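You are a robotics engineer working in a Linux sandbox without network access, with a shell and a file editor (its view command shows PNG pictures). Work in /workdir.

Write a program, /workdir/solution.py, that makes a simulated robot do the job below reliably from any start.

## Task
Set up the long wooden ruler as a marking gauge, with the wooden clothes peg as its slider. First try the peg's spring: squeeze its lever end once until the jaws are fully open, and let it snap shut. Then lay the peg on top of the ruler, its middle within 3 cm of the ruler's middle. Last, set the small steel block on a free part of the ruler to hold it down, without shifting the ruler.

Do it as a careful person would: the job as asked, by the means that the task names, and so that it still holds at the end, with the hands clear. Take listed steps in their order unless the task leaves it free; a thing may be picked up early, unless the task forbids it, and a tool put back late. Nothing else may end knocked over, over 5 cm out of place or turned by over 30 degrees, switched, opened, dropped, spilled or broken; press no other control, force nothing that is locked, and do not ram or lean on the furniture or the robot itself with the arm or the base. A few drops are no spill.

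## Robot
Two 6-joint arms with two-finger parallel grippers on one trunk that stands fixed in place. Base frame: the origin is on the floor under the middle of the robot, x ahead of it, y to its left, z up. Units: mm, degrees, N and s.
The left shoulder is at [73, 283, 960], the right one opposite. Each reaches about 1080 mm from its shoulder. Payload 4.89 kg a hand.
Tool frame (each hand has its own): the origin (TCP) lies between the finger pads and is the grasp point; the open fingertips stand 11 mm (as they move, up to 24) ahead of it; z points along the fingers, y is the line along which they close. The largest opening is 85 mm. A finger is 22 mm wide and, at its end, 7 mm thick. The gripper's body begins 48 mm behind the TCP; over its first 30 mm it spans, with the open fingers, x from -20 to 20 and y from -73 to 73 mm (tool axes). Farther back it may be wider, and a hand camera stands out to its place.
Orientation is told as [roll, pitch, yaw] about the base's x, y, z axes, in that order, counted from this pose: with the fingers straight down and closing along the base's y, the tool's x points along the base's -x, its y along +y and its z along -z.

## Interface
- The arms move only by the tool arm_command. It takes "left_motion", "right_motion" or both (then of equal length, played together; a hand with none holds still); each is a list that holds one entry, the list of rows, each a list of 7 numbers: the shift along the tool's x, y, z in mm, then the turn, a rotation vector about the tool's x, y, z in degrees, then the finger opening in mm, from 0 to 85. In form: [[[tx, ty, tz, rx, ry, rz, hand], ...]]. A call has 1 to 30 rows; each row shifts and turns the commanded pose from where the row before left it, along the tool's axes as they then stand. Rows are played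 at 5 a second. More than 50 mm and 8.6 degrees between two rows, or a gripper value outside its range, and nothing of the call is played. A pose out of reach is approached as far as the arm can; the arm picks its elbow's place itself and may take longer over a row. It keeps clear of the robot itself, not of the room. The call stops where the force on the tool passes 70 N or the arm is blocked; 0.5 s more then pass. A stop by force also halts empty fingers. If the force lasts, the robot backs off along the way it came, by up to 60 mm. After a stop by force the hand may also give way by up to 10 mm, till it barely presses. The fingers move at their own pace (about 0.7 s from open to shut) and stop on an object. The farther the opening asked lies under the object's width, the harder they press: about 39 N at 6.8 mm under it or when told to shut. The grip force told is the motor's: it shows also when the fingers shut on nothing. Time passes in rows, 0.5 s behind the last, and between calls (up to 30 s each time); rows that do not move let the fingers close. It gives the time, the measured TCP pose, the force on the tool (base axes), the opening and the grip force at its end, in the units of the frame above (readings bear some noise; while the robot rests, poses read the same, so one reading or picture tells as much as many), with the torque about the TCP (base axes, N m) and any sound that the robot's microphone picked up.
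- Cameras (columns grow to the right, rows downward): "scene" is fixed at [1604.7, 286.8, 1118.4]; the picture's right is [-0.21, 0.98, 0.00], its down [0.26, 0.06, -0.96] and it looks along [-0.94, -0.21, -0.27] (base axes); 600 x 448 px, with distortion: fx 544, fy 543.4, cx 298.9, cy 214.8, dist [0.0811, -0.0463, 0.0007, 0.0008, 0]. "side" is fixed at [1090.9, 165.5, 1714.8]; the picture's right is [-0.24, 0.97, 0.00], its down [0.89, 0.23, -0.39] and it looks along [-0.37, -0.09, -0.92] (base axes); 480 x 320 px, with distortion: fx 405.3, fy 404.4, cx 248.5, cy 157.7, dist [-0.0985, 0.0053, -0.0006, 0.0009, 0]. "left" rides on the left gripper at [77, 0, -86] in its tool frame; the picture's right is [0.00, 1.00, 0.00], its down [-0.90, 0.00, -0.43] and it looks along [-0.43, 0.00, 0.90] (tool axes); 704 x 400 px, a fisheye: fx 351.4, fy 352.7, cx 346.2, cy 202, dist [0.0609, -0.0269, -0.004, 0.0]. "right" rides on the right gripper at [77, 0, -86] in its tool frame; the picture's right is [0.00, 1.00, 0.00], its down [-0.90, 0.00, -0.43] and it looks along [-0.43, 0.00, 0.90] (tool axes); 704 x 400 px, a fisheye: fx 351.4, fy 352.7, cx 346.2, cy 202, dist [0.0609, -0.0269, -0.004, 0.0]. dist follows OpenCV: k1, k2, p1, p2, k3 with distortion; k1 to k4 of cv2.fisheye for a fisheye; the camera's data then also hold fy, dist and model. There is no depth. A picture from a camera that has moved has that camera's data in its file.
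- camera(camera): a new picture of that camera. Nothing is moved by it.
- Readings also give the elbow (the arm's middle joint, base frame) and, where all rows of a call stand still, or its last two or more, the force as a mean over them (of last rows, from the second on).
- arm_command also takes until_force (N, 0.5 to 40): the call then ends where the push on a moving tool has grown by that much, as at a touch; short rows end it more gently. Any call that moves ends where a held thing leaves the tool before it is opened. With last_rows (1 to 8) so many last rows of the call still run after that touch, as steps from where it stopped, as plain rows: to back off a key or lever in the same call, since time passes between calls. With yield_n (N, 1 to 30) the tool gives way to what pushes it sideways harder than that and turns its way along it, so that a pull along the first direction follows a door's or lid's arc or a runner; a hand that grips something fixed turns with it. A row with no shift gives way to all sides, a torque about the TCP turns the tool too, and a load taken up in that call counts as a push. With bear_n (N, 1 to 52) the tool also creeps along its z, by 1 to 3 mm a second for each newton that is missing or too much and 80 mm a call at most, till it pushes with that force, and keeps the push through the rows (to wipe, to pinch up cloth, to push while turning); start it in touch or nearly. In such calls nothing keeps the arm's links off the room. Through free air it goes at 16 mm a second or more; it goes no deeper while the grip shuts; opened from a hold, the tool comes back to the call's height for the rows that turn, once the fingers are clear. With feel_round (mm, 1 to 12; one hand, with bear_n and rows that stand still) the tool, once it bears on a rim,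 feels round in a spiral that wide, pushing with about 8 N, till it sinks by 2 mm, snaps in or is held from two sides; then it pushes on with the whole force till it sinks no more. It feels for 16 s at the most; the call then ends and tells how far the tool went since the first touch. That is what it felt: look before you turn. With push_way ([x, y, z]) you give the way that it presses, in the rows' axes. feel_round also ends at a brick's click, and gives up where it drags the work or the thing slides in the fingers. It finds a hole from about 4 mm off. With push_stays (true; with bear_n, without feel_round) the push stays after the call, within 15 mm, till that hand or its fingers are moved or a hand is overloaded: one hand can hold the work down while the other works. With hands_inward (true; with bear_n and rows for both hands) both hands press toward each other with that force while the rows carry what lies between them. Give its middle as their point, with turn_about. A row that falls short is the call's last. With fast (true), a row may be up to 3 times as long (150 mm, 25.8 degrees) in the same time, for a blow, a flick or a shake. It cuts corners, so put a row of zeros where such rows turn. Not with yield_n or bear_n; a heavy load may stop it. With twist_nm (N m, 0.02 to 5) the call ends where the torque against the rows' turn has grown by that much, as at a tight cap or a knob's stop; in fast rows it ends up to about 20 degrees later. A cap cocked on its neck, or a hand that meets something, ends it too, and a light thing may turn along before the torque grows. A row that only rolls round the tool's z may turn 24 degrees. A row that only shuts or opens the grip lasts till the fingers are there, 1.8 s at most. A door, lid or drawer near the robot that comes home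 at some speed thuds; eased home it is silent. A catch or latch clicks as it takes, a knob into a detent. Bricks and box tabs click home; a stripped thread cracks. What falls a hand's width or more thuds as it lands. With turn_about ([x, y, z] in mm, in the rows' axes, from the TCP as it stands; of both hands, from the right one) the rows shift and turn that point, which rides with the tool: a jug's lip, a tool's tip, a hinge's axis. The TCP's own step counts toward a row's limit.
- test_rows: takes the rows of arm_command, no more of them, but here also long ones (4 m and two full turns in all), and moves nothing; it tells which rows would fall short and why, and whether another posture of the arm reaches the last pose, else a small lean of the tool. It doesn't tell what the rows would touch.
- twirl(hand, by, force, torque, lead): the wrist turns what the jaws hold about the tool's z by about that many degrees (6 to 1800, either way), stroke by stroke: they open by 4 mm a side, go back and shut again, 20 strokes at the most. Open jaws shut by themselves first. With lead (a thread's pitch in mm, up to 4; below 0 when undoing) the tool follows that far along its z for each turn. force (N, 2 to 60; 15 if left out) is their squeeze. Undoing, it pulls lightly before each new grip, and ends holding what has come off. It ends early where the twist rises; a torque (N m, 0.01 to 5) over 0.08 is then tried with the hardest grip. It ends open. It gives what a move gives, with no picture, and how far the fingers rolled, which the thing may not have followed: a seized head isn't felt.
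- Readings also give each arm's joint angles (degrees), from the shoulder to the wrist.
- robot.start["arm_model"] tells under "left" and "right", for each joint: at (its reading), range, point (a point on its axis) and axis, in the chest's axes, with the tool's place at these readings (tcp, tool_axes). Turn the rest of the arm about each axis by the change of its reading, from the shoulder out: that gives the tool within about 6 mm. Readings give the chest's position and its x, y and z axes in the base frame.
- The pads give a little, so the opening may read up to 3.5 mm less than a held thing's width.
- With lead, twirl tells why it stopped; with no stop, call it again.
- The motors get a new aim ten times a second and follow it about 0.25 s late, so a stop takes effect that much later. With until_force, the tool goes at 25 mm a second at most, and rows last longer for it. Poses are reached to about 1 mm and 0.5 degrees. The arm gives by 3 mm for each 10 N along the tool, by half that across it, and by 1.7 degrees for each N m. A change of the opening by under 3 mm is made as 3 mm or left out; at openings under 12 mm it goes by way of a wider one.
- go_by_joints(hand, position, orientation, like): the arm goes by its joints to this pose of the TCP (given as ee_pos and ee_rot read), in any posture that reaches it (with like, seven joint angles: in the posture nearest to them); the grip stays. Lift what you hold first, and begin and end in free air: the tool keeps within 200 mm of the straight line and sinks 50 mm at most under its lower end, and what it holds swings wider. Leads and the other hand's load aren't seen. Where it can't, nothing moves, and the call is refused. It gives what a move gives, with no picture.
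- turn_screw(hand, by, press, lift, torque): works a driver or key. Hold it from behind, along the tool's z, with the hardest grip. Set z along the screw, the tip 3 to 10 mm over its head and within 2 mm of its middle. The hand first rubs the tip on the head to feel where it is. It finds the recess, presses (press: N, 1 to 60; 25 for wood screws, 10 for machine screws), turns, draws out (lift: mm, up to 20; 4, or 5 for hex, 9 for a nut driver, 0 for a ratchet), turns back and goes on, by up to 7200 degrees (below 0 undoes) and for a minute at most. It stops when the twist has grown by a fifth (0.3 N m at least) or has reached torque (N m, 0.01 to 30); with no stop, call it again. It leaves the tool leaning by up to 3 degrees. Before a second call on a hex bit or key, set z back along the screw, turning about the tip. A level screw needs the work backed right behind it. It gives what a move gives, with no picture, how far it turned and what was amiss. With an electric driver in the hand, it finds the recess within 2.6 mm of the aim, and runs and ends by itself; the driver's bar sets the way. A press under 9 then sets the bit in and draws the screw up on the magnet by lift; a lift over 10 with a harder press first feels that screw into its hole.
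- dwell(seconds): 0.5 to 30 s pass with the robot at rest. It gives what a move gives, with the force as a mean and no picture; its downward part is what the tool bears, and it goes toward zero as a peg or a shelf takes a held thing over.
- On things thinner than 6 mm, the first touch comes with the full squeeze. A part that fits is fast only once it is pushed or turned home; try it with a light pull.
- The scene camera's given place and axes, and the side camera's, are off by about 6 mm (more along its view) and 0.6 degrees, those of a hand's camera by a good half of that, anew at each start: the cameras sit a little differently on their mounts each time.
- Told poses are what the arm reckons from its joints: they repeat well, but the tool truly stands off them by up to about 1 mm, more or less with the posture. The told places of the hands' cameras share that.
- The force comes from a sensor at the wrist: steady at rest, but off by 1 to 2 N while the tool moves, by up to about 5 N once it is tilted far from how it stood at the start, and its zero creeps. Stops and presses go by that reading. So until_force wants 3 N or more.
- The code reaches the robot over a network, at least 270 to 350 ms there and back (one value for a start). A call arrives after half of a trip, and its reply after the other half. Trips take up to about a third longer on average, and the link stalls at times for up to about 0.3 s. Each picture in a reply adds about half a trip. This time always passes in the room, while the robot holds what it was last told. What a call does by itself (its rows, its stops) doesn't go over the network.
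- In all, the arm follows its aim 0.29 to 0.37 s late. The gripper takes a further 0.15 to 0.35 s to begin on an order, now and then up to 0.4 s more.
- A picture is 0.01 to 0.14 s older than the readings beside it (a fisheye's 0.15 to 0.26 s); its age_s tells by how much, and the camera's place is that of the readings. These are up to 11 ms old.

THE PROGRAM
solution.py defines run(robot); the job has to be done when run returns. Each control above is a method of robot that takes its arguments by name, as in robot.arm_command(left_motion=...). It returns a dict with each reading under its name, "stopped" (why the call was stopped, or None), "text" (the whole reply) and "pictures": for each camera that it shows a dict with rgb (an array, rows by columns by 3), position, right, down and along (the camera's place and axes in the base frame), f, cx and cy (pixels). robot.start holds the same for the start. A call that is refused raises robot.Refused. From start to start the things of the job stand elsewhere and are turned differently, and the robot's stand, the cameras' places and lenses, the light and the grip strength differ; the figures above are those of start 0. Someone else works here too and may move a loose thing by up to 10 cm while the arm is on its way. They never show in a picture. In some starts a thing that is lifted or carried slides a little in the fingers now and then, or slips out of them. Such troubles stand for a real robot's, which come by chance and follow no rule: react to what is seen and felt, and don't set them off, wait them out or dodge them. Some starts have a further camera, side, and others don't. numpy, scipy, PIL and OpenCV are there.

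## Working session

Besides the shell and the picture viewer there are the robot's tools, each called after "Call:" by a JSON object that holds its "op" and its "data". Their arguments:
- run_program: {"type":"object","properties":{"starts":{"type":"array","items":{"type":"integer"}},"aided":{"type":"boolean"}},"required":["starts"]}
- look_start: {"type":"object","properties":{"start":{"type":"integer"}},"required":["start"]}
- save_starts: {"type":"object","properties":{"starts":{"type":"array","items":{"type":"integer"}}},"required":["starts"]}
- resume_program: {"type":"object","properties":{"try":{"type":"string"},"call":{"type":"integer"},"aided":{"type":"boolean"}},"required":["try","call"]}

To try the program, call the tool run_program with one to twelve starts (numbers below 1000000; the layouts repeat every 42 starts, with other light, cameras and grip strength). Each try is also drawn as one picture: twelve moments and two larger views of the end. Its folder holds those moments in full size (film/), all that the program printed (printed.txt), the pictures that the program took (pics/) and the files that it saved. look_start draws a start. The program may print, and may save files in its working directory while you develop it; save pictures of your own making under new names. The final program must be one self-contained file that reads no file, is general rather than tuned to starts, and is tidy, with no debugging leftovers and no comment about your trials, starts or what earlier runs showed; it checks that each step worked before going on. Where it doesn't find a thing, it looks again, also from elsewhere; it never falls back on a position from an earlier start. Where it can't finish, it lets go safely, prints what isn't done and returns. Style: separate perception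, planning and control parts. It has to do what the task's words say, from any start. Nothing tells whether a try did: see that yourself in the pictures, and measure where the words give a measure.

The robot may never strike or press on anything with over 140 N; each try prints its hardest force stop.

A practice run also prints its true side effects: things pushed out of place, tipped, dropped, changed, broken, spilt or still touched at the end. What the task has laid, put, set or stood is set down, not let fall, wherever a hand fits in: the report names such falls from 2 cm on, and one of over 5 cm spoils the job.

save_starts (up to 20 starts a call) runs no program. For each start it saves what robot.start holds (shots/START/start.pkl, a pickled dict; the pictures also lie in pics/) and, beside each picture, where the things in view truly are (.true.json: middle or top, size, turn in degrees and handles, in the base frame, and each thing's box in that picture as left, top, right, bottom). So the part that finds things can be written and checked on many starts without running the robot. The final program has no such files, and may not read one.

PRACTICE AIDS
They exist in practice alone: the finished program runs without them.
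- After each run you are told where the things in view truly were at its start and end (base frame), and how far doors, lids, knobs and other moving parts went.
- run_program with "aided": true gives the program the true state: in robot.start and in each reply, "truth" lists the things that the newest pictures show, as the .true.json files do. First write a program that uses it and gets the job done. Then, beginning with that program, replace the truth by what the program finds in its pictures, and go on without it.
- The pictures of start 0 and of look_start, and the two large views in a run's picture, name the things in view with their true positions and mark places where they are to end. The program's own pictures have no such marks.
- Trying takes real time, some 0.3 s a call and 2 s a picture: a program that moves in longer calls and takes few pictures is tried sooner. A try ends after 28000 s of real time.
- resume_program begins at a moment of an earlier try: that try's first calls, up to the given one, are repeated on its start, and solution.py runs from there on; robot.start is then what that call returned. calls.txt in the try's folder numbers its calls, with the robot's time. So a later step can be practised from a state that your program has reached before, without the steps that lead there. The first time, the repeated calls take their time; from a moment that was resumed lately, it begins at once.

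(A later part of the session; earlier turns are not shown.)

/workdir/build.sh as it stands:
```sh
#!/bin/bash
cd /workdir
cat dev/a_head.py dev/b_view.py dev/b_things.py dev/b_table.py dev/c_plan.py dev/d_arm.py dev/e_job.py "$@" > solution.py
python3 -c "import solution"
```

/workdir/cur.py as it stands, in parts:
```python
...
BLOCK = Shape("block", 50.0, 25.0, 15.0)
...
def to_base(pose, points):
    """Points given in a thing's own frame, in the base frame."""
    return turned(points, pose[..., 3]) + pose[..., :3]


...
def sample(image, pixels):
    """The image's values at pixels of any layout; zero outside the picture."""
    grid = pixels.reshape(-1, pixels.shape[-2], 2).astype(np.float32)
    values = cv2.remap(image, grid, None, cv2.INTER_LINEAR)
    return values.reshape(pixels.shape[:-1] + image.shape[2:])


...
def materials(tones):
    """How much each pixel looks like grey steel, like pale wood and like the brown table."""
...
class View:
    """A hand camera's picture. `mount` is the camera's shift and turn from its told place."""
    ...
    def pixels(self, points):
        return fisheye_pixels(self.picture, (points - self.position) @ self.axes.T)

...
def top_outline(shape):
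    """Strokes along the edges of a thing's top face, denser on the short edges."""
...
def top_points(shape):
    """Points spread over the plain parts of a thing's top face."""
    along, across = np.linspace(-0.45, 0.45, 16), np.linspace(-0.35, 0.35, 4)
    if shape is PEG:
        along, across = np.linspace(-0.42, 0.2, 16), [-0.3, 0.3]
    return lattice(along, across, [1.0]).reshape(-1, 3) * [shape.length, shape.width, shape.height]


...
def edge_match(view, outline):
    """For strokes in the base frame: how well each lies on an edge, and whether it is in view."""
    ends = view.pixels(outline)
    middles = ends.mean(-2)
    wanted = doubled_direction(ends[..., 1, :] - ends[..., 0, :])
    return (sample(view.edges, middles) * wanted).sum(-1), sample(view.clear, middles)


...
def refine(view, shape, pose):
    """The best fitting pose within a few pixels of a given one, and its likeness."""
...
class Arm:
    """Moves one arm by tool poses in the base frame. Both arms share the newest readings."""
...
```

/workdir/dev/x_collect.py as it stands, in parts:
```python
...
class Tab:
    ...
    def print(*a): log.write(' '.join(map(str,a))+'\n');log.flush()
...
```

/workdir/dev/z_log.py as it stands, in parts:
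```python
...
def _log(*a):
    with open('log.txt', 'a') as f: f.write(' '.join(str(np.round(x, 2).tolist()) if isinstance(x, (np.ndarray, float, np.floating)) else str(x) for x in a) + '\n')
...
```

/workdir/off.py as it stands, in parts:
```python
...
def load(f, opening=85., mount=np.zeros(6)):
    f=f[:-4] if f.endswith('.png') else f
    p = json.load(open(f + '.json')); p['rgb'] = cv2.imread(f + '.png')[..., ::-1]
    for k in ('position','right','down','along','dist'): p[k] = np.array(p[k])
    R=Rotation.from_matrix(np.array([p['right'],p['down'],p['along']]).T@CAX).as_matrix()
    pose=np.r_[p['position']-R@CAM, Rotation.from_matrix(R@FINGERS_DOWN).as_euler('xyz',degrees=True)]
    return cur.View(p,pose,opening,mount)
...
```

Call:
{"op": "run_program", "data": {"starts": [9045,9088,9131,9174,9217,9260,9303,9346,9389,9432,9475,9518]}}

```text
start 9045: the program ran to its end; ended at 363 s after 122 calls; force stops 0; side effects: none; picture: runs/026_start9045/film.png
truly, at the start (base frame, mm): clothes peg lever middle [944.0, -305.0, 764.0], turned to -0.0 degrees (shut 0.0, open 14.0); clothes peg middle [938.0, -301.0, 764.0], turned -90.0 degrees; ruler middle [814.0, 184.0, 761.0], turned -77.0 degrees; steel block middle [883.0, -99.0, 767.0], turned -75.0 degrees
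truly, at the end (base frame, mm): clothes peg lever middle [820.0, 183.0, 767.0], turned to -0.0 degrees (shut 0.0, open 14.0); clothes peg middle [813.0, 185.0, 767.0], turned -76.0 degrees; ruler middle [814.0, 184.0, 761.0], turned -77.0 degrees; steel block middle [835.0, 98.0, 770.0], turned 14.0 degrees
truly, parts that move: clothes peg lever turns from 0 (shut) to 14 (open) degrees: -0 at the start, -0 to 14 on the way, -0 at the end; water mister trigger turns from 0 (shut) to 20 (open) degrees: -0 at the start, -0 to -0 on the way, -0 at the end; dial turns from 0 (shut) to 355 (open) degrees: 0 at the start, 0 to 0 on the way, 0 at the end
Looking again, as the load slipped out.
Looking again, as the load slipped out.
The marking gauge is set up.

start 9088: the program ran to its end; ended at 263 s after 92 calls; force stops 0; side effects: none; picture: runs/026_start9088/film.png
truly, at the start (base frame, mm): clothes peg lever middle [958.0, -217.0, 764.0], turned to -0.0 degrees (shut 0.0, open 14.0); clothes peg middle [952.0, -213.0, 764.0], turned -90.0 degrees; ruler middle [839.0, -57.0, 761.0], turned -173.0 degrees; steel block middle [833.0, -136.0, 767.0], turned -146.0 degrees
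truly, at the end (base frame, mm): clothes peg lever middle [837.0, -61.0, 767.0], turned to -0.0 degrees (shut 0.0, open 14.0); clothes peg middle [840.0, -55.0, 767.0], turned -173.0 degrees; ruler middle [839.0, -57.0, 761.0], turned -173.0 degrees; steel block middle [930.0, -47.0, 770.0], turned -83.0 degrees
truly, parts that move: clothes peg lever turns from 0 (shut) to 14 (open) degrees: -0 at the start, -0 to 14.1 on the way, -0 at the end; water mister trigger turns from 0 (shut) to 20 (open) degrees: -0 at the start, -0 to -0 on the way, -0 at the end; dial turns from 0 (shut) to 355 (open) degrees: 0 at the start, 0 to 0 on the way, 0 at the end
The marking gauge is set up.

start 9131: the program ran to its end; ended at 343 s after 119 calls; force stops 0; side effects: none; picture: runs/026_start9131/film.png
truly, at the start (base frame, mm): clothes peg lever middle [941.0, -277.0, 764.0], turned to -0.0 degrees (shut 0.0, open 14.0); clothes peg middle [935.0, -273.0, 764.0], turned -90.0 degrees; ruler middle [824.0, 332.0, 761.0], turned 122.0 degrees; steel block middle [1022.0, -90.0, 767.0], turned 21.0 degrees; wing tissue middle [1020.0, -425.0, 760.0], its own corners [[988.0, -335.0, 760.0], [978.0, -510.0, 760.0], [1052.0, -514.0, 760.0], [1062.0, -339.0, 760.0]], 100% lying open
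truly, at the end (base frame, mm): clothes peg lever middle [829.0, 330.0, 767.0], turned to -0.0 degrees (shut 0.0, open 14.0); clothes peg middle [822.0, 330.0, 767.0], turned -58.0 degrees; ruler middle [824.0, 332.0, 761.0], turned 122.0 degrees; steel block middle [872.0, 255.0, 770.0], turned 32.0 degrees
truly, parts that move: clothes peg lever turns from 0 (shut) to 14 (open) degrees: -0 at the start, -0 to 14 on the way, -0 at the end; dial turns from 0 (shut) to 355 (open) degrees: 0 at the start, 0 to 0 on the way, 0 at the end; water mister trigger turns from 0 (shut) to 20 (open) degrees: -0 at the start, -0 to -0 on the way, -0 at the end
The marking gauge is set up.

start 9174: the program ran to its end; ended at 441 s after 144 calls; force stops 0; side effects: none; picture: runs/026_start9174/film.png
truly, at the start (base frame, mm): clothes peg lever middle [894.0, -345.0, 764.0], turned to -0.0 degrees (shut 0.0, open 14.0); clothes peg middle [888.0, -341.0, 764.0], turned -90.0 degrees; ruler middle [919.0, 274.0, 761.0], turned 108.0 degrees; steel block middle [1059.0, -136.0, 767.0], turned -24.0 degrees
truly, at the end (base frame, mm): clothes peg lever middle [925.0, 273.0, 767.0], turned to -0.0 degrees (shut 0.0, open 14.0); clothes peg middle [918.0, 274.0, 767.0], turned -72.0 degrees; ruler middle [919.0, 274.0, 761.0], turned 108.0 degrees; steel block middle [947.0, 194.0, 770.0], turned 18.0 degrees
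truly, parts that move: clothes peg lever turns from 0 (shut) to 14 (open) degrees: -0 at the start, -0 to 14.1 on the way, -0 at the end; water mister trigger turns from 0 (shut) to 20 (open) degrees: -0 at the start, -0 to -0 on the way, -0 at the end; dial turns from 0 (shut) to 355 (open) degrees: 0 at the start, 0 to 0 on the way, 0 at the end
Looking again, as the load slipped out.
The marking gauge is set up.

start 9217: the program ran to its end; ended at 302 s after 98 calls; force stops 0; side effects: none; picture: runs/026_start9217/film.png
truly, at the start (base frame, mm): clothes peg lever middle [786.0, -302.0, 764.0], turned to -0.0 degrees (shut 0.0, open 14.0); clothes peg middle [780.0, -298.0, 764.0], turned -90.0 degrees; ruler middle [782.0, 71.0, 761.0], turned 101.0 degrees; steel block middle [885.0, -196.0, 767.0], turned -142.0 degrees
truly, at the end (base frame, mm): clothes peg lever middle [786.0, 68.0, 767.0], turned to -0.0 degrees (shut 0.0, open 14.0); clothes peg middle [779.0, 71.0, 767.0], turned -79.0 degrees; ruler middle [782.0, 71.0, 761.0], turned 101.0 degrees; steel block middle [800.0, -16.0, 770.0], turned -169.0 degrees
truly, parts that move: clothes peg lever turns from 0 (shut) to 14 (open) degrees: -0 at the start, -0 to 14.1 on the way, -0 at the end; water mister trigger turns from 0 (shut) to 20 (open) degrees: -0 at the start, -0 to -0 on the way, -0 at the end
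Looking again, as the load slipped out.
The marking gauge is set up.

start 9260: the program ran to its end; ended at 359 s after 123 calls; force stops 0; side effects: none; picture: runs/026_start9260/film.png
truly, at the start (base frame, mm): clothes peg lever middle [967.0, -196.0, 764.0], turned to -0.0 degrees (shut 0.0, open 14.0); clothes peg middle [961.0, -192.0, 764.0], turned -90.0 degrees; ruler middle [820.0, 98.0, 761.0], turned 8.0 degrees; steel block middle [1010.0, -75.0, 767.0], turned 23.0 degrees; rudder middle [1055.0, 248.0, 761.0], turned -88.0 degrees; paste glass middle [1057.0, 349.0, 788.0], turned -90.0 degrees; tissue square middle [1061.0, 239.0, 761.0], its own corners [[1024.0, 282.0, 760.0], [1025.0, 197.0, 760.0], [1099.0, 200.0, 760.0], [1096.0, 277.0, 760.0]], 100% lying open; wheel middle [1056.0, 103.0, 761.0], turned -70.0 degrees
truly, at the end (base frame, mm): clothes peg lever middle [815.0, 92.0, 767.0], turned to -0.0 degrees (shut 0.0, open 14.0); clothes peg middle [818.0, 99.0, 767.0], turned -172.0 degrees; ruler middle [820.0, 98.0, 761.0], turned 8.0 degrees; steel block middle [905.0, 110.0, 770.0], turned 98.0 degrees
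truly, parts that move: clothes peg lever turns from 0 (shut) to 14 (open) degrees: -0 at the start, -0 to 14 on the way, -0 at the end; water mister trigger turns from 0 (shut) to 20 (open) degrees: -0 at the start, -0 to -0 on the way, -0 at the end; dial turns from 0 (shut) to 355 (open) degrees: 0 at the start, 0 to 0 on the way, 0 at the end
The marking gauge is set up.

start 9303: the program ran to its end; ended at 304 s after 102 calls; force stops 0; side effects: none; picture: runs/026_start9303/film.png
truly, at the start (base frame, mm): clothes peg lever middle [1019.0, -225.0, 764.0], turned to -0.0 degrees (shut 0.0, open 14.0); clothes peg middle [1013.0, -221.0, 764.0], turned -90.0 degrees; ruler middle [841.0, 369.0, 761.0], turned 45.0 degrees; steel block middle [1022.0, -87.0, 767.0], turned -49.0 degrees
truly, at the end (base frame, mm): clothes peg lever middle [841.0, 362.0, 767.0], turned to -0.0 degrees (shut 0.0, open 14.0); clothes peg middle [839.0, 369.0, 767.0], turned -135.0 degrees; ruler middle [841.0, 369.0, 761.0], turned 45.0 degrees; steel block middle [780.0, 305.0, 770.0], turned -45.0 degrees
truly, parts that move: clothes peg lever turns from 0 (shut) to 14 (open) degrees: -0 at the start, -0 to 14.1 on the way, -0 at the end; water mister trigger turns from 0 (shut) to 20 (open) degrees: -0 at the start, -0 to -0 on the way, -0 at the end; dial turns from 0 (shut) to 355 (open) degrees: 0 at the start, 0 to 0 on the way, 0 at the end
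The marking gauge is set up.

start 9346: the program ran to its end; ended at 430 s after 143 calls; force stops 0; side effects: none; picture: runs/026_start9346/film.png
truly, at the start (base frame, mm): clothes peg lever middle [895.0, 14.0, 764.0], turned to -0.0 degrees (shut 0.0, open 14.0); clothes peg middle [889.0, 18.0, 764.0], turned -90.0 degrees; ruler middle [871.0, 370.0, 761.0], turned -103.0 degrees; steel block middle [852.0, -115.0, 767.0], turned -173.0 degrees
truly, at the end (base frame, mm): clothes peg lever middle [874.0, 366.0, 767.0], turned to -0.0 degrees (shut 0.0, open 14.0); clothes peg middle [869.0, 371.0, 767.0], turned -103.0 degrees; ruler middle [871.0, 370.0, 761.0], turned -103.0 degrees; steel block middle [851.0, 283.0, 770.0], turned 167.0 degrees
truly, parts that move: clothes peg lever turns from 0 (shut) to 14 (open) degrees: -0 at the start, -0 to 14 on the way, -0 at the end; water mister trigger turns from 0 (shut) to 20 (open) degrees: -0 at the start, -0 to -0 on the way, -0 at the end; dial turns from 0 (shut) to 355 (open) degrees: 0 at the start, 0 to 0 on the way, 0 at the end
Looking again, as the peg is not where it was.
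Looking again, as the load slipped out.
Looking again, as the load slipped out.
The marking gauge is set up.

start 9389: the program ran to its end; ended at 303 s after 105 calls; force stops 0; side effects: none; picture: runs/026_start9389/film.png
truly, at the start (base frame, mm): clothes peg lever middle [812.0, -293.0, 764.0], turned to -0.0 degrees (shut 0.0, open 14.0); clothes peg middle [806.0, -289.0, 764.0], turned -90.0 degrees; ruler middle [710.0, 165.0, 761.0], turned -68.0 degrees; steel block middle [940.0, -130.0, 767.0], turned 173.0 degrees
truly, at the end (base frame, mm): clothes peg lever middle [716.0, 162.0, 767.0], turned to -0.0 degrees (shut 0.0, open 14.0); clothes peg middle [709.0, 163.0, 767.0], turned -68.0 degrees; ruler middle [711.0, 165.0, 761.0], turned -68.0 degrees; steel block middle [745.0, 80.0, 770.0], turned -158.0 degrees
truly, parts that move: clothes peg lever turns from 0 (shut) to 14 (open) degrees: -0 at the start, -0 to 14.1 on the way, -0 at the end; dial turns from 0 (shut) to 355 (open) degrees: 0 at the start, 0 to 0 on the way, 0 at the end; water mister trigger turns from 0 (shut) to 20 (open) degrees: -0 at the start, -0 to -0 on the way, -0 at the end
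Looking again, as the load slipped out on its way down.
The marking gauge is set up.

start 9432: the program ran to its end; ended at 244 s after 81 calls; force stops 0; side effects: none; picture: runs/026_start9432/film.png
truly, at the start (base frame, mm): clothes peg lever middle [705.0, -301.0, 764.0], turned to -0.0 degrees (shut 0.0, open 14.0); clothes peg middle [699.0, -297.0, 764.0], turned -90.0 degrees; ruler middle [696.0, 225.0, 761.0], turned 85.0 degrees; steel block middle [712.0, 28.0, 767.0], turned 59.0 degrees; paste glass middle [1007.0, 299.0, 788.0], turned -90.0 degrees
truly, at the end (base frame, mm): clothes peg lever middle [700.0, 222.0, 767.0], turned to -0.0 degrees (shut 0.0, open 14.0); clothes peg middle [694.0, 226.0, 767.0], turned -95.0 degrees; ruler middle [696.0, 225.0, 761.0], turned 85.0 degrees; steel block middle [704.0, 315.0, 770.0], turned -5.0 degrees
truly, parts that move: clothes peg lever turns from 0 (shut) to 14 (open) degrees: -0 at the start, -0 to 14.1 on the way, -0 at the end; water mister trigger turns from 0 (shut) to 20 (open) degrees: -0 at the start, -0 to -0 on the way, -0 at the end
The marking gauge is set up.

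start 9475: the program ran to its end; ended at 369 s after 122 calls; force stops 0; side effects: none; picture: runs/026_start9475/film.png
truly, at the start (base frame, mm): clothes peg lever middle [843.0, -343.0, 764.0], turned to -0.0 degrees (shut 0.0, open 14.0); clothes peg middle [837.0, -339.0, 764.0], turned -90.0 degrees; ruler middle [817.0, 168.0, 761.0], turned -112.0 degrees; steel block middle [948.0, -58.0, 767.0], turned -50.0 degrees
truly, at the end (base frame, mm): clothes peg lever middle [820.0, 165.0, 767.0], turned to -0.0 degrees (shut 0.0, open 14.0); clothes peg middle [815.0, 170.0, 767.0], turned -112.0 degrees; ruler middle [817.0, 168.0, 761.0], turned -112.0 degrees; steel block middle [785.0, 86.0, 770.0], turned -22.0 degrees
truly, parts that move: clothes peg lever turns from 0 (shut) to 14 (open) degrees: -0 at the start, -0 to 14 on the way, -0 at the end; water mister trigger turns from 0 (shut) to 20 (open) degrees: -0 at the start, -0 to -0 on the way, -0 at the end
Looking again, as the load slipped out.
Looking again, as the load slipped out.
The marking gauge is set up.

start 9518: the program ran to its end; ended at 344 s after 116 calls; force stops 0; side effects: none; picture: runs/026_start9518/film.png
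truly, at the start (base frame, mm): clothes peg lever middle [911.0, 102.0, 764.0], turned to -0.0 degrees (shut 0.0, open 14.0); clothes peg middle [905.0, 106.0, 764.0], turned -90.0 degrees; ruler middle [818.0, 403.0, 761.0], turned 85.0 degrees; steel block middle [835.0, 90.0, 767.0], turned 37.0 degrees
truly, at the end (base frame, mm): clothes peg lever middle [820.0, 400.0, 767.0], turned to -0.0 degrees (shut 0.0, open 14.0); clothes peg middle [814.0, 404.0, 767.0], turned -95.0 degrees; ruler middle [818.0, 403.0, 761.0], turned 85.0 degrees; steel block middle [810.0, 314.0, 770.0], turned -5.0 degrees
truly, parts that move: clothes peg lever turns from 0 (shut) to 14 (open) degrees: -0 at the start, -0 to 14.1 on the way, -0 at the end; dial turns from 0 (shut) to 355 (open) degrees: 0 at the start, 0 to 0 on the way, 0 at the end; water mister trigger turns from 0 (shut) to 20 (open) degrees: -0 at the start, -0 to -0 on the way, -0 at the end
Looking again, as the load slipped out.
The marking gauge is set up.
```

```bash
cd /workdir && export OMP_NUM_THREADS=1 && cat off.py && ls runs/026_start9389 runs/026_start9389/pics | head -30 && cat > dev/z_send.py <<'E'
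_old_send = Arm._send
def _send2(self, rows, **k):
    had = self.holds_something
    r = _old_send(self, rows, **k)
    if had: _log('    send', len(rows), self.readings['time'], self.pose, self.width, self.readings[self.hand + '_grip_force'], r, self.holds_something)
    return r
Arm._send = _send2
E
./build.sh dev/z_log.py dev/z_send.py
```

```text
import json, glob, numpy as np, cv2
from scipy.spatial.transform import Rotation
import cur
from cur import *
import pickle
_s = pickle.load(open('shots/0/start.pkl','rb')); _p=_s['pictures']['left']; _R=tool_axes(_s['left_ee_rot'])
CAM=(np.array(_p['position'])-_s['left_ee_pos'])@_R; CAX=np.array([_p['right'],_p['down'],_p['along']])@_R
def load(f, opening=85., mount=np.zeros(6)):
    f=f[:-4] if f.endswith('.png') else f
    p = json.load(open(f + '.json')); p['rgb'] = cv2.imread(f + '.png')[..., ::-1]
    for k in ('position','right','down','along','dist'): p[k] = np.array(p[k])
    R=Rotation.from_matrix(np.array([p['right'],p['down'],p['along']]).T@CAX).as_matrix()
    pose=np.r_[p['position']-R@CAM, Rotation.from_matrix(R@FINGERS_DOWN).as_euler('xyz',degrees=True)]
    return cur.View(p,pose,opening,mount)
def pics(d): return [f for f in sorted(glob.glob(f'runs/{d}/pics/*.png')) if '/000_' not in f]
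def pads():
    front, back, inner, outer, tip, root = 12.9, -10.9, 42.6, 47.7, 4.4, -28.2
    return strokes([[(x, side * y, z) for x, y, z in line] for side in (-1, 1) for line in ([(front, inner, tip), (front, outer, tip), (front, outer, root), (front, inner, root),(front, inner, tip), (back, inner, tip), (back, inner, root)],)],2.5)
def draw(v,k=2,y0=220):
    im=(255*(v.picture['rgb'][y0:,:,::-1]/255.)**0.5).astype(np.uint8); im=cv2.resize(im,None,fx=k,fy=k,interpolation=cv2.INTER_CUBIC)
    for a in v.pixels(v.from_tool(pads()))[:,0]: cv2.circle(im,tuple(((a+.5-[0,y0])*k).astype(int).tolist()),1,(0,255,0),-1)
    return im
runs/026_start9389:
calls.txt
film
film.png
pics
printed.txt
solution.py

runs/026_start9389/pics:
000_left.json
000_left.png
000_right.json
000_right.png
000_scene.json
000_scene.png
000_side.json
000_side.png
004_left.json
004_left.png
006_left.json
006_left.png
010_left.json
010_left.png
015_right.json
015_right.png
018_right.json
018_right.png
022_right.json
022_right.png
028_left.json
```

Call:
{"op": "run_program", "data": {"starts": [9045,9174,9217,9346,9389,9475,9518]}}

```text
start 9045: the program ran to its end; ended at 667 s after 229 calls; force stops 0; side effects: none; picture: runs/027_start9045/film.png
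truly, at the start (base frame, mm): clothes peg lever middle [944.0, -305.0, 764.0], turned to -0.0 degrees (shut 0.0, open 14.0); clothes peg middle [938.0, -301.0, 764.0], turned -90.0 degrees; ruler middle [814.0, 184.0, 761.0], turned -77.0 degrees; steel block middle [883.0, -99.0, 767.0], turned -75.0 degrees
truly, at the end (base frame, mm): clothes peg lever middle [817.0, 189.0, 767.0], turned to -0.0 degrees (shut 0.0, open 14.0); clothes peg middle [811.0, 184.0, 767.0], turned 104.0 degrees; ruler middle [813.0, 185.0, 761.0], turned -77.0 degrees; steel block middle [835.0, 98.0, 770.0], turned 14.0 degrees
truly, parts that move: clothes peg lever turns from 0 (shut) to 14 (open) degrees: -0 at the start, -0 to 14 on the way, -0 at the end; water mister trigger turns from 0 (shut) to 20 (open) degrees: -0 at the start, -0 to -0 on the way, -0 at the end; dial turns from 0 (shut) to 355 (open) degrees: 0 at the start, 0 to 0 on the way, 0 at the end
Looking again, as the peg is not where it was.
Looking again, as the load slipped out.
Looking again, as the fingers missed the peg.
Looking again, as the fingers missed the peg.
Looking again, as the fingers missed the peg.
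Looking again, as the fingers missed the peg.
Looking again, as the load slipped out.
The marking gauge is set up.

start 9174: the program ran to its end; ended at 1390 s after 406 calls; force stops 0; side effects: none; picture: runs/027_start9174/film.png
truly, at the start (base frame, mm): clothes peg lever middle [894.0, -345.0, 764.0], turned to -0.0 degrees (shut 0.0, open 14.0); clothes peg middle [888.0, -341.0, 764.0], turned -90.0 degrees; ruler middle [919.0, 274.0, 761.0], turned 108.0 degrees; steel block middle [1059.0, -136.0, 767.0], turned -24.0 degrees
truly, at the end (base frame, mm): clothes peg lever middle [923.0, 275.0, 767.0], turned to -0.0 degrees (shut 0.0, open 14.0); clothes peg middle [916.0, 277.0, 767.0], turned -72.0 degrees; ruler middle [919.0, 274.0, 761.0], turned 108.0 degrees; steel block middle [1017.0, -85.0, 767.0], turned -25.0 degrees
truly, parts that move: clothes peg lever turns from 0 (shut) to 14 (open) degrees: -0 at the start, -0 to 14.1 on the way, -0 at the end; water mister trigger turns from 0 (shut) to 20 (open) degrees: -0 at the start, -0 to -0 on the way, -0 at the end; dial turns from 0 (shut) to 355 (open) degrees: 0 at the start, 0 to 0 on the way, 0 at the end
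Looking again, as the load slipped out.
Looking again, as the block is not where it was.
Looking again, as the block is not where it was.
Looking again, as the block is not where it was.
Looking again, as the block is not where it was.
Looking again, as the block is not where it was.
Looking again, as the block is not where it was.
Looking again, as the block is not where it was.
Looking again, as the block is not where it was.
Looking again, as the block is not where it was.
Looking again, as the block is not where it was.
Looking again, as the block is not where it was.
Looking again, as the block is not where it was.
Looking again, as the block is not where it was.
Looking again, as the block is not where it was.
Looking again, as the block is not where it was.
Looking again, as the block is not where it was.
Looking again, as the block is not where it was.
Had to stop: no hand can take the block where it has to go.
Not done: set the block on the ruler.

start 9217: the program ran to its end; ended at 249 s after 79 calls; force stops 0; side effects: none; picture: runs/027_start9217/film.png
truly, at the start (base frame, mm): clothes peg lever middle [786.0, -302.0, 764.0], turned to -0.0 degrees (shut 0.0, open 14.0); clothes peg middle [780.0, -298.0, 764.0], turned -90.0 degrees; ruler middle [782.0, 71.0, 761.0], turned 101.0 degrees; steel block middle [885.0, -196.0, 767.0], turned -142.0 degrees
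truly, at the end (base frame, mm): clothes peg lever middle [786.0, 70.0, 767.0], turned to -0.0 degrees (shut 0.0, open 14.0); clothes peg middle [779.0, 72.0, 767.0], turned -78.0 degrees; ruler middle [782.0, 71.0, 761.0], turned 101.0 degrees; steel block middle [800.0, -15.0, 770.0], turned -169.0 degrees
truly, parts that move: clothes peg lever turns from 0 (shut) to 14 (open) degrees: -0 at the start, -0 to 14.1 on the way, -0 at the end; water mister trigger turns from 0 (shut) to 20 (open) degrees: -0 at the start, -0 to -0 on the way, -0 at the end
The marking gauge is set up.

start 9346: the program ran to its end; ended at 332 s after 114 calls; force stops 0; side effects: none; picture: runs/027_start9346/film.png
truly, at the start (base frame, mm): clothes peg lever middle [895.0, 14.0, 764.0], turned to -0.0 degrees (shut 0.0, open 14.0); clothes peg middle [889.0, 18.0, 764.0], turned -90.0 degrees; ruler middle [871.0, 370.0, 761.0], turned -103.0 degrees; steel block middle [852.0, -115.0, 767.0], turned -173.0 degrees
truly, at the end (base frame, mm): clothes peg lever middle [873.0, 364.0, 767.0], turned to -0.0 degrees (shut 0.0, open 14.0); clothes peg middle [868.0, 369.0, 767.0], turned -103.0 degrees; ruler middle [871.0, 370.0, 761.0], turned -103.0 degrees; steel block middle [851.0, 281.0, 770.0], turned 166.0 degrees
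truly, parts that move: clothes peg lever turns from 0 (shut) to 14 (open) degrees: -0 at the start, -0 to 14 on the way, -0 at the end; water mister trigger turns from 0 (shut) to 20 (open) degrees: -0 at the start, -0 to -0 on the way, -0 at the end; dial turns from 0 (shut) to 355 (open) degrees: 0 at the start, 0 to 0 on the way, 0 at the end
Looking again, as the load slipped out.
Looking again, as the load slipped out.
The marking gauge is set up.

start 9389: the program ran to its end; ended at 420 s after 142 calls; force stops 0; side effects: none; picture: runs/027_start9389/film.png
truly, at the start (base frame, mm): clothes peg lever middle [812.0, -293.0, 764.0], turned to -0.0 degrees (shut 0.0, open 14.0); clothes peg middle [806.0, -289.0, 764.0], turned -90.0 degrees; ruler middle [710.0, 165.0, 761.0], turned -68.0 degrees; steel block middle [940.0, -130.0, 767.0], turned 173.0 degrees
truly, at the end (base frame, mm): clothes peg lever middle [716.0, 162.0, 767.0], turned to -0.0 degrees (shut 0.0, open 14.0); clothes peg middle [709.0, 163.0, 767.0], turned -68.0 degrees; ruler middle [710.0, 165.0, 761.0], turned -68.0 degrees; steel block middle [744.0, 81.0, 770.0], turned -158.0 degrees
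truly, parts that move: clothes peg lever turns from 0 (shut) to 14 (open) degrees: -0 at the start, -0 to 14.1 on the way, -0 at the end; dial turns from 0 (shut) to 355 (open) degrees: 0 at the start, 0 to 0 on the way, 0 at the end; water mister trigger turns from 0 (shut) to 20 (open) degrees: -0 at the start, -0 to -0 on the way, -0 at the end
Looking again, as the load slipped out.
Looking again, as the load slipped out.
Looking again, as the load slipped out.
The marking gauge is set up.

start 9475: the program ran to its end; ended at 416 s after 136 calls; force stops 0; side effects: none; picture: runs/027_start9475/film.png
truly, at the start (base frame, mm): clothes peg lever middle [843.0, -343.0, 764.0], turned to -0.0 degrees (shut 0.0, open 14.0); clothes peg middle [837.0, -339.0, 764.0], turned -90.0 degrees; ruler middle [817.0, 168.0, 761.0], turned -112.0 degrees; steel block middle [948.0, -58.0, 767.0], turned -50.0 degrees
truly, at the end (base frame, mm): clothes peg lever middle [818.0, 163.0, 767.0], turned to -0.0 degrees (shut 0.0, open 14.0); clothes peg middle [814.0, 168.0, 767.0], turned -112.0 degrees; ruler middle [817.0, 168.0, 761.0], turned -112.0 degrees; steel block middle [784.0, 85.0, 770.0], turned -22.0 degrees
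truly, parts that move: clothes peg lever turns from 0 (shut) to 14 (open) degrees: -0 at the start, -0 to 14 on the way, -0 at the end; water mister trigger turns from 0 (shut) to 20 (open) degrees: -0 at the start, -0 to -0 on the way, -0 at the end; dial turns from 0 (shut) to 355 (open) degrees: 0 at the start, 0 to 0 on the way, 0 at the end
Looking again, as the peg is not where it was.
Looking again, as the load slipped out.
Looking again, as the load slipped out.
The marking gauge is set up.

start 9518: the program ran to its end; ended at 366 s after 120 calls; force stops 0; side effects: none; picture: runs/027_start9518/film.png
truly, at the start (base frame, mm): clothes peg lever middle [911.0, 102.0, 764.0], turned to -0.0 degrees (shut 0.0, open 14.0); clothes peg middle [905.0, 106.0, 764.0], turned -90.0 degrees; ruler middle [818.0, 403.0, 761.0], turned 85.0 degrees; steel block middle [835.0, 90.0, 767.0], turned 37.0 degrees
truly, at the end (base frame, mm): clothes peg lever middle [820.0, 398.0, 767.0], turned to -0.0 degrees (shut 0.0, open 14.0); clothes peg middle [814.0, 402.0, 767.0], turned -96.0 degrees; ruler middle [818.0, 403.0, 761.0], turned 85.0 degrees; steel block middle [809.0, 313.0, 770.0], turned -5.0 degrees
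truly, parts that move: clothes peg lever turns from 0 (shut) to 14 (open) degrees: -0 at the start, -0 to 14.1 on the way, -0 at the end; dial turns from 0 (shut) to 355 (open) degrees: 0 at the start, 0 to 0 on the way, 0 at the end; water mister trigger turns from 0 (shut) to 20 (open) degrees: -0 at the start, -0 to -0 on the way, -0 at the end
Looking again, as the peg is not where it was.
Looking again, as the load slipped out.
The marking gauge is set up.
```

```bash
cd /workdir && awk '/CARRY . *.*block/{f=1} f' runs/027_start9174/log.txt | head -75 | cut -c1-150; echo ...; tail -22 runs/027_start9174/log.txt | cut -c1-150
```

```text
CARRY right block 15.0 [180, 39, 10, 0.0, 0.0, False] [880.0, 84.0, 759.26, 80.0] 18.0 False
look 23 256.6 right [1052.4, -140.8, 859.5, 9.9, 39.0, -114.9] 85.2
  follow block True [1058.66, -137.07, 759.26, 67.13] 0.7
look 24 262.0 right [1053.0, -140.5, 810.2, 9.9, 38.9, -112.8] 43.2
  follow block True [1058.95, -137.05, 759.26, 67.12] 0.62
  feel True 758.71 43.2 [0.7, -0.7, 2.0]
look 25 268.8 right [1053.8, -141.3, 789.3, 10.2, 39.3, -112.6] 43.2
  follow block True [1059.21, -137.11, 758.71, 66.74] 0.64
  fingers 11.0 25.5 41.2
    send 4 273.6 [1053.9, -141.1, 805.4, 10.0, 38.8, -113.0] 25.5 41.2 None True
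    send 20 276.7 [965.4, -29.8, 807.2, 10.1, 38.9, -106.8] 11.1 0.0 stopped in row 10 (right hand): the held thing left the tool; the commanded pose 
  fingers 85.0 85.2 0.1
look 26 293.1 left [920.6, 274.7, 908.3, 0.2, 0.3, 17.8] 85.2
  follow ruler True [921.05, 275.1, 758.71, 107.98] 0.77
  follow peg True [920.7, 279.07, 761.71, -252.45] 0.52
look 27 306.7 right [934.5, -41.5, 902.2, -1.4, -14.9, 28.4] 85.2
look 28 313.0 right [934.6, -40.6, 903.9, 15.3, -1.4, -61.8] 85.2
  fit block 15.0 [1017.28, -85.29, 758.71, 64.96] 0.43
  fit block 25.0 [940.64, 123.02, 758.71, 107.92] 0.43
look 29 321.3 right [958.9, -141.6, 904.2, -2.6, -14.4, 28.3] 85.2
look 30 327.7 right [958.6, -141.6, 903.7, 14.6, -3.0, -62.0] 85.2
  fit block 15.0 [1017.57, -85.6, 758.71, 65.18] 0.4
  fit block 25.0 [959.29, 62.33, 758.71, 90.29] 0.33
look 31 341.6 left [957.7, 140.5, 904.9, -10.8, -10.6, 28.7] 85.2
look 32 348.1 left [959.0, 141.6, 903.3, 10.6, -10.6, -62.5] 85.2
  fit block 15.0 [1019.38, -87.49, 758.71, 64.54] 0.55
  fit block 25.0 [998.84, -60.16, 758.71, 64.58] 0.57
CARRY left block 25.0 [270, -42, 0.0, 0.0, 0.0, True] [820.0, 264.0, 758.71, 140.0] 18.0 False
look 33 355.1 left [989.0, -55.4, 854.3, 0.0, -42.2, -25.8] 85.2
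  follow block True [998.84, -60.16, 758.71, 64.58] 0.09
look 34 359.7 left [987.9, -55.8, 813.6, 0.3, -41.8, -25.5] 68.4
  follow block False [998.84, -60.16, 758.71, 64.58] 0.05
  fingers 85.0 85.2 0.0
look 35 369.6 left [920.3, 274.6, 907.7, -0.1, 0.3, 18.0] 85.2
  follow ruler True [920.88, 274.68, 758.71, 107.95] 0.79
  follow peg True [920.86, 278.43, 761.71, -252.4] 0.56
look 36 382.1 right [929.2, -87.8, 889.9, 1.3, -29.9, 19.0] 85.2
look 37 388.9 right [928.6, -87.1, 888.7, 29.9, 0.7, -70.0] 85.2
  fit block 25.0 [935.17, 111.26, 758.71, 108.3] 0.41
look 38 396.5 right [958.8, -140.9, 903.2, -0.9, -15.1, 19.5] 85.2
look 39 402.8 right [958.6, -141.4, 903.5, 15.1, -0.5, -70.5] 85.2
  fit block 25.0 [1007.97, -84.39, 758.71, 65.06] 0.34
look 40 415.0 left [958.3, 141.9, 901.1, -8.8, -12.0, 20.3] 85.2
look 41 421.5 left [958.7, 141.5, 903.4, 11.9, -8.9, -71.3] 85.2
  fit block 25.0 [999.24, -59.21, 758.71, 65.26] 0.55
CARRY left block 25.0 [270, -42, 0.0, 0.0, 0.0, True] [820.0, 264.0, 758.71, 140.0] 18.0 False
look 42 428.4 left [989.9, -54.5, 854.0, 0.0, -42.1, -24.6] 85.2
  follow block False [990.46, -70.34, 758.71, 62.9] 0.45
look 43 433.6 left [920.4, 275.7, 909.0, -0.1, -0.1, 18.1] 85.2
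  follow ruler True [921.1, 274.8, 758.71, 107.95] 0.77
  follow peg True [921.28, 278.41, 761.71, -252.1] 0.57
CARRY right block 25.0 [90, 48, 0.0, 0.0, 0.0, True] [820.0, -36.0, 758.71, 40.0] 18.0 False
look 44 452.2 right [979.1, -64.6, 854.4, -0.1, 47.9, 152.5] 85.2
  follow block False [990.46, -70.34, 758.71, 62.9] 0.1
look 45 467.5 left [920.1, 274.4, 906.8, 0.3, 0.3, 17.8] 85.2
  follow ruler True [920.78, 275.08, 758.71, 107.97] 0.77
  follow peg True [920.83, 278.82, 761.71, -252.31] 0.54
look 46 480.5 right [955.1, -83.8, 902.6, 0.7, -14.7, 17.7] 85.2
look 47 486.9 right [954.0, -84.2, 903.7, 15.0, 0.6, -72.0] 85.2
  fit block 25.0 [958.2, 70.79, 758.71, 90.38] 0.33
look 48 494.2 right [959.8, -141.8, 903.6, 0.0, -15.0, 18.0] 85.2
look 49 500.5 right [958.4, -140.9, 903.5, 15.2, -0.1, -72.2] 85.2
  fit block 25.0 [1007.12, -86.3, 758.71, 65.12] 0.35
look 50 507.7 right [806.4, -130.1, 908.3, 0.0, -0.2, 17.8] 85.2
look 51 514.0 right [806.5, -130.4, 908.3, -0.2, -0.3, -71.7] 85.2
  fit block 25.0 [986.92, -86.04, 758.71, 65.68] 0.39
look 52 526.2 left [958.2, 141.0, 901.8, -8.5, -12.2, 18.8] 85.2
look 53 532.7 left [958.9, 141.7, 903.5, 12.3, -9.0, -73.2] 85.2
  fit block 25.0 [999.29, -59.59, 758.71, 64.92] 0.57
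CARRY left block 25.0 [270, -42, 0.0, 0.0, 0.0, True] [820.0, 264.0, 758.71, 140.0] 18.0 False
look 54 540.0 left [988.8, -54.6, 853.1, 0.0, -41.7, -25.0] 85.2
  follow block False [991.01, -70.29, 758.71, 64.47] 0.46
look 55 545.4 left [920.8, 275.0, 910.0, -0.2, -0.3, 17.7] 85.2
  follow ruler True [921.14, 275.09, 758.71, 107.95] 0.75
  follow peg True [921.04, 278.53, 761.71, -252.28] 0.54
...
CARRY left block 25.0 [270, -42, 0.0, 0.0, 0.0, True] [820.0, 264.0, 758.71, 140.0] 18.0 False
look 150 1309.8 left [989.0, -55.9, 854.3, -0.3, -41.7, -25.4] 85.2
  follow block False [999.12, -60.46, 758.71, 64.63] 0.1
look 151 1315.2 left [919.9, 275.0, 907.4, 0.0, -0.5, 17.9] 85.2
  follow ruler True [920.9, 274.61, 758.71, 107.94] 0.79
  follow peg True [920.82, 278.29, 761.71, -252.15] 0.53
look 152 1328.8 right [929.8, -88.1, 889.3, 1.2, -30.1, 19.2] 85.2
look 153 1335.5 right [928.9, -88.0, 889.8, 30.0, 0.3, -70.1] 85.2
  fit block 25.0 [935.23, 111.06, 758.71, 107.89] 0.53
CARRY left block 25.0 [270, -42, 0.0, 0.0, 0.0, True] [820.0, 204.0, 758.71, 140.0] 18.0 False
look 154 1350.2 left [924.1, 107.6, 852.0, 0.3, -41.7, 17.6] 85.2
  follow block False [935.23, 111.06, 758.71, 107.89] -0.36
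look 155 1354.8 left [920.3, 274.7, 909.5, -0.2, -0.2, 17.8] 85.2
  follow ruler True [920.98, 274.79, 758.71, 107.98] 0.78
  follow peg True [920.82, 278.52, 761.71, -252.21] 0.53
look 156 1361.4 left [899.0, 123.9, 902.5, -14.8, -2.1, 63.1] 85.2
look 157 1367.7 left [898.6, 124.2, 904.2, 1.9, -14.8, -27.0] 85.2
  fit block 25.0 [1148.94, 44.82, 758.71, 123.07] 0.42
look 158 1375.2 left [958.8, 141.1, 903.4, -14.8, -2.7, 63.0] 85.2
look 159 1381.6 left [958.9, 141.6, 903.7, 2.4, -14.8, -27.4] 85.2
  fit block 25.0 [1141.95, 66.08, 758.71, 121.37] 0.53
CARRY None
```

```bash
cd /workdir && awk '/CARRY/{f=1} f' runs/027_start9045/log.txt | grep -v "fingers 85" | head -75 | cut -c1-150
```

```text
CARRY right peg 9.0 [270, -15, 0, 0.0, 0.0, False] [814.47, 184.61, 762.62, 103.47] 30.0 True
look 16 170.1 right [942.6, -240.6, 848.3, -0.4, -14.8, -11.3] 85.2
  follow peg True [940.98, -238.44, 759.62, 78.73] 0.8
look 17 173.7 right [942.0, -238.4, 799.4, 0.2, -15.1, -11.5] 85.2
  follow peg True [940.74, -238.25, 759.62, 78.58] 0.79
  feel True 759.3 85.2 [-0.6, -0.5, 0.3]
look 18 181.0 right [941.9, -238.6, 779.1, 0.1, -14.6, -11.5] 85.2
  follow peg True [941.1, -238.49, 759.3, 78.75] 0.77
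  fingers 58.0 72.0 23.1
    send 5 186.1 [941.4, -238.6, 809.5, 0.1, -15.1, -11.5] 58.3 0.0 stopped in row 5 (right hand): the held thing left the tool; the commanded pose is
look 19 199.7 left [814.0, 184.7, 908.9, 0.3, 0.2, 13.3] 85.2
  follow ruler True [814.43, 184.79, 759.3, 103.43] 0.85
look 20 210.1 right [902.5, -246.3, 903.2, -5.8, -13.7, 34.2] 85.2
look 21 216.4 right [903.0, -246.1, 904.4, 14.0, -5.5, -57.0] 85.2
  fit peg 9.0 [931.63, -235.45, 759.3, 258.32] 0.33
  fit peg 12.0 [930.83, -236.21, 759.3, 80.12] 0.68
CARRY right peg 12.0 [270, -42, 0.0, 0.0, 0.0, True] [800.0, -36.0, 759.3, 40.0] 30.0 False
look 22 225.7 right [922.4, -235.1, 849.7, 0.1, -42.1, -10.0] 85.2
  follow peg True [930.74, -236.1, 759.3, 79.62] 0.66
look 23 228.7 right [923.3, -235.2, 800.0, 0.1, -42.1, -10.6] 85.2
  follow peg True [930.42, -235.83, 759.3, 77.94] 0.62
  feel True 759.39 85.2 [-0.8, -1.1, -1.3]
look 24 237.0 right [923.3, -234.1, 780.0, 0.1, -42.0, -12.0] 85.2
  follow peg True [930.0, -235.43, 759.3, 75.15] 0.6
  fingers 58.0 58.3 0.4
look 25 255.2 left [814.3, 184.6, 909.4, -0.2, 0.4, 13.2] 85.2
  follow ruler True [814.64, 184.64, 759.3, 103.45] 0.85
look 26 265.6 right [930.2, -236.6, 907.6, -0.3, 0.0, 30.2] 85.2
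look 27 271.8 right [930.8, -235.5, 909.6, -0.1, 0.1, -59.9] 85.2
  fit peg 9.0 [1060.68, -299.78, 759.3, 453.08] 0.39
  fit peg 12.0 [945.42, -247.33, 759.3, 107.23] 0.71
CARRY right peg 12.0 [270, -42, 0.0, 0.0, 0.0, True] [800.0, -36.0, 759.3, 40.0] 30.0 False
look 28 283.7 right [938.7, -249.7, 850.1, 0.1, -41.9, 16.8] 85.2
  follow peg True [946.02, -248.24, 759.3, 106.31] 0.69
look 29 286.7 right [938.5, -250.3, 799.8, 0.1, -41.9, 16.7] 85.2
  follow peg True [945.27, -248.25, 759.3, 104.51] 0.62
  feel True 759.38 85.2 [-1.5, -0.8, -1.0]
look 30 293.6 right [937.5, -250.2, 779.6, -0.3, -41.8, 14.4] 85.2
  follow peg True [943.35, -243.16, 759.3, 103.24] 0.72
  fingers 58.0 58.8 0.7
look 31 311.7 left [814.7, 185.2, 908.7, -0.2, 0.0, 13.4] 85.2
  follow ruler True [814.31, 184.6, 759.3, 103.47] 0.83
look 32 321.8 right [903.8, -250.0, 904.9, -11.1, -10.4, 59.2] 85.2
look 33 328.1 right [906.6, -250.6, 904.5, 10.4, -10.9, -32.3] 85.2
  fit peg 9.0 [958.77, -245.41, 759.3, 118.53] 0.37
  fit peg 12.0 [956.84, -245.27, 759.3, 119.0] 0.68
CARRY right peg 12.0 [270, -42, 0.0, 0.0, 0.0, True] [800.0, -36.0, 759.3, 200.0] 30.0 False
look 34 337.7 right [948.9, -249.8, 849.2, -0.5, -41.9, 29.1] 85.2
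  follow peg True [957.59, -246.27, 759.3, 118.17] 0.66
look 35 340.7 right [951.3, -250.0, 799.7, 0.1, -42.1, 28.2] 85.2
  follow peg True [957.1, -246.04, 759.3, 116.87] 0.67
  feel True 759.28 85.2 [-0.9, -1.6, -0.4]
look 36 348.8 right [949.6, -249.5, 779.5, 0.0, -42.2, 26.8] 85.2
  follow peg True [956.21, -247.01, 759.28, 114.51] 0.65
  fingers 58.0 58.8 0.4
look 37 368.7 left [814.0, 184.8, 908.9, 0.3, 0.1, 13.4] 85.2
  follow ruler True [814.67, 184.75, 759.28, 103.46] 0.85
look 38 378.9 right [917.0, -254.4, 901.8, -12.8, -7.6, 70.3] 85.2
look 39 385.3 right [918.7, -254.5, 904.0, 7.8, -12.6, -21.0] 85.2
  fit peg 9.0 [973.08, -248.84, 759.28, 134.45] 0.36
  fit peg 12.0 [971.08, -247.94, 759.28, 133.28] 0.68
CARRY right peg 12.0 [270, -42, 0.0, 0.0, 0.0, True] [800.0, -36.0, 759.28, 200.0] 30.0 False
look 40 394.8 right [965.3, -253.9, 850.1, 0.1, -41.9, 43.1] 85.2
  follow peg True [972.27, -249.09, 759.28, 132.09] 0.66
look 41 397.6 right [966.7, -253.9, 800.2, -0.2, -42.1, 42.0] 85.2
  follow peg True [971.81, -249.74, 759.28, 130.81] 0.65
  feel True 759.22 85.2 [-0.5, -1.0, 0.6]
look 42 404.2 right [966.1, -255.3, 780.2, 0.3, -42.4, 40.7] 85.2
  follow peg True [968.03, -245.34, 759.22, 129.77] 0.74
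  fingers 58.0 58.3 0.7
look 43 424.1 left [814.7, 184.3, 908.8, 0.1, 0.2, 13.6] 85.2
  follow ruler True [814.53, 184.76, 759.22, 103.46] 0.87
look 44 435.1 right [930.4, -253.0, 904.0, -14.6, -4.0, 85.0] 85.2
look 45 441.2 right [930.5, -253.3, 904.5, 4.4, -14.3, -5.3] 85.2
  fit peg 9.0 [988.48, -237.0, 759.22, 158.52] 0.35
```

```bash
cd /workdir && export OMP_NUM_THREADS=1 && cat > lk.py <<'E'
import pickle, numpy as np, cv2, cur
from cur import *
def V(run,n):
    p,tp,o,m=pickle.load(open(f'runs/{run}/{n:02d}.pkl','rb')); return cur.View(p,tp,o,m)
def crop(v,pt,r=70,k=3,fits=()):
    c=v.pixels(np.array(pt[:3],float)); 
    M=np.array([[k,0,-(c[0]-r)*k],[0,k,-(c[1]-r)*k]],float)
    im=cv2.warpAffine(v.picture['rgb'][...,::-1].copy(),M,(int(2*r*k),int(2*r*k)),flags=cv2.INTER_CUBIC)
    for (sh,po),col in zip(fits,[(0,255,0),(0,0,255),(255,0,0)]):
        for a in v.pixels(to_base(np.array(po,float),top_outline(sh)))[::2,0]: cv2.circle(im,tuple((M[:,:2]@a+M[:,2]).astype(int).tolist()),1,col,-1)
    return im
def sheet(ims,cols,f):
    ims=list(ims)+[ims[0]*0]*(-len(ims)%cols)
    cv2.imwrite(f,np.vstack([np.hstack(ims[i:i+cols]) for i in range(0,len(ims),cols)]))
E
python3 - <<'E'
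from lk import *
r='027_start9174'; P=[1017.3,-85.3,759.5,65]
ims=[]
for n in (27,28,29,30,31,32,36,37):
    v=V(r,n); po,s=refine(v,BLOCK,np.array(P)); 
    m,se=edge_match(v,to_base(po,top_outline(BLOCK))); face=v.pixels(to_base(po,top_points(BLOCK)))
    print(n,po.round(1),round(s,2),'edge',m.mean().round(2),'steel',sample(v.materials['steel'],face).mean().round(2),sample(v.tones,face).mean(0).round(2))
    ims.append(crop(v,P,55,3,[(BLOCK,po)] if n in (29,31) else []))
sheet(ims,4,'v/a1.png')
E
```

```text
27 [1017.2  -85.3  759.5   65.3] 0.36 edge 0.36 steel 1.0 [ 5.58  0.   -0.  ]
28 [1016.1  -84.8  759.5   64.3] 0.51 edge 0.51 steel 1.0 [5.1  0.07 0.  ]
29 [1016.6  -86.2  759.5   65.1] 0.21 edge 0.21 steel 1.0 [ 5.58 -0.   -0.  ]
30 [1017.5  -85.4  759.5   64.9] 0.55 edge 0.55 steel 1.0 [ 5.5   0.03 -0.01]
31 [1018.8  -83.6  759.5   64.3] 0.54 edge 0.54 steel 1.0 [5.12 0.06 0.02]
32 [1018.8  -91.2  759.5   64.8] 0.51 edge 0.52 steel 0.99 [4.9  0.08 0.02]
36 [1016.5  -85.5  759.5   65. ] 0.44 edge 0.44 steel 1.0 [ 5.56  0.03 -0.  ]
37 [1016.5  -85.3  759.5   64.3] 0.66 edge 0.66 steel 1.0 [ 5.26  0.06 -0.  ]
```

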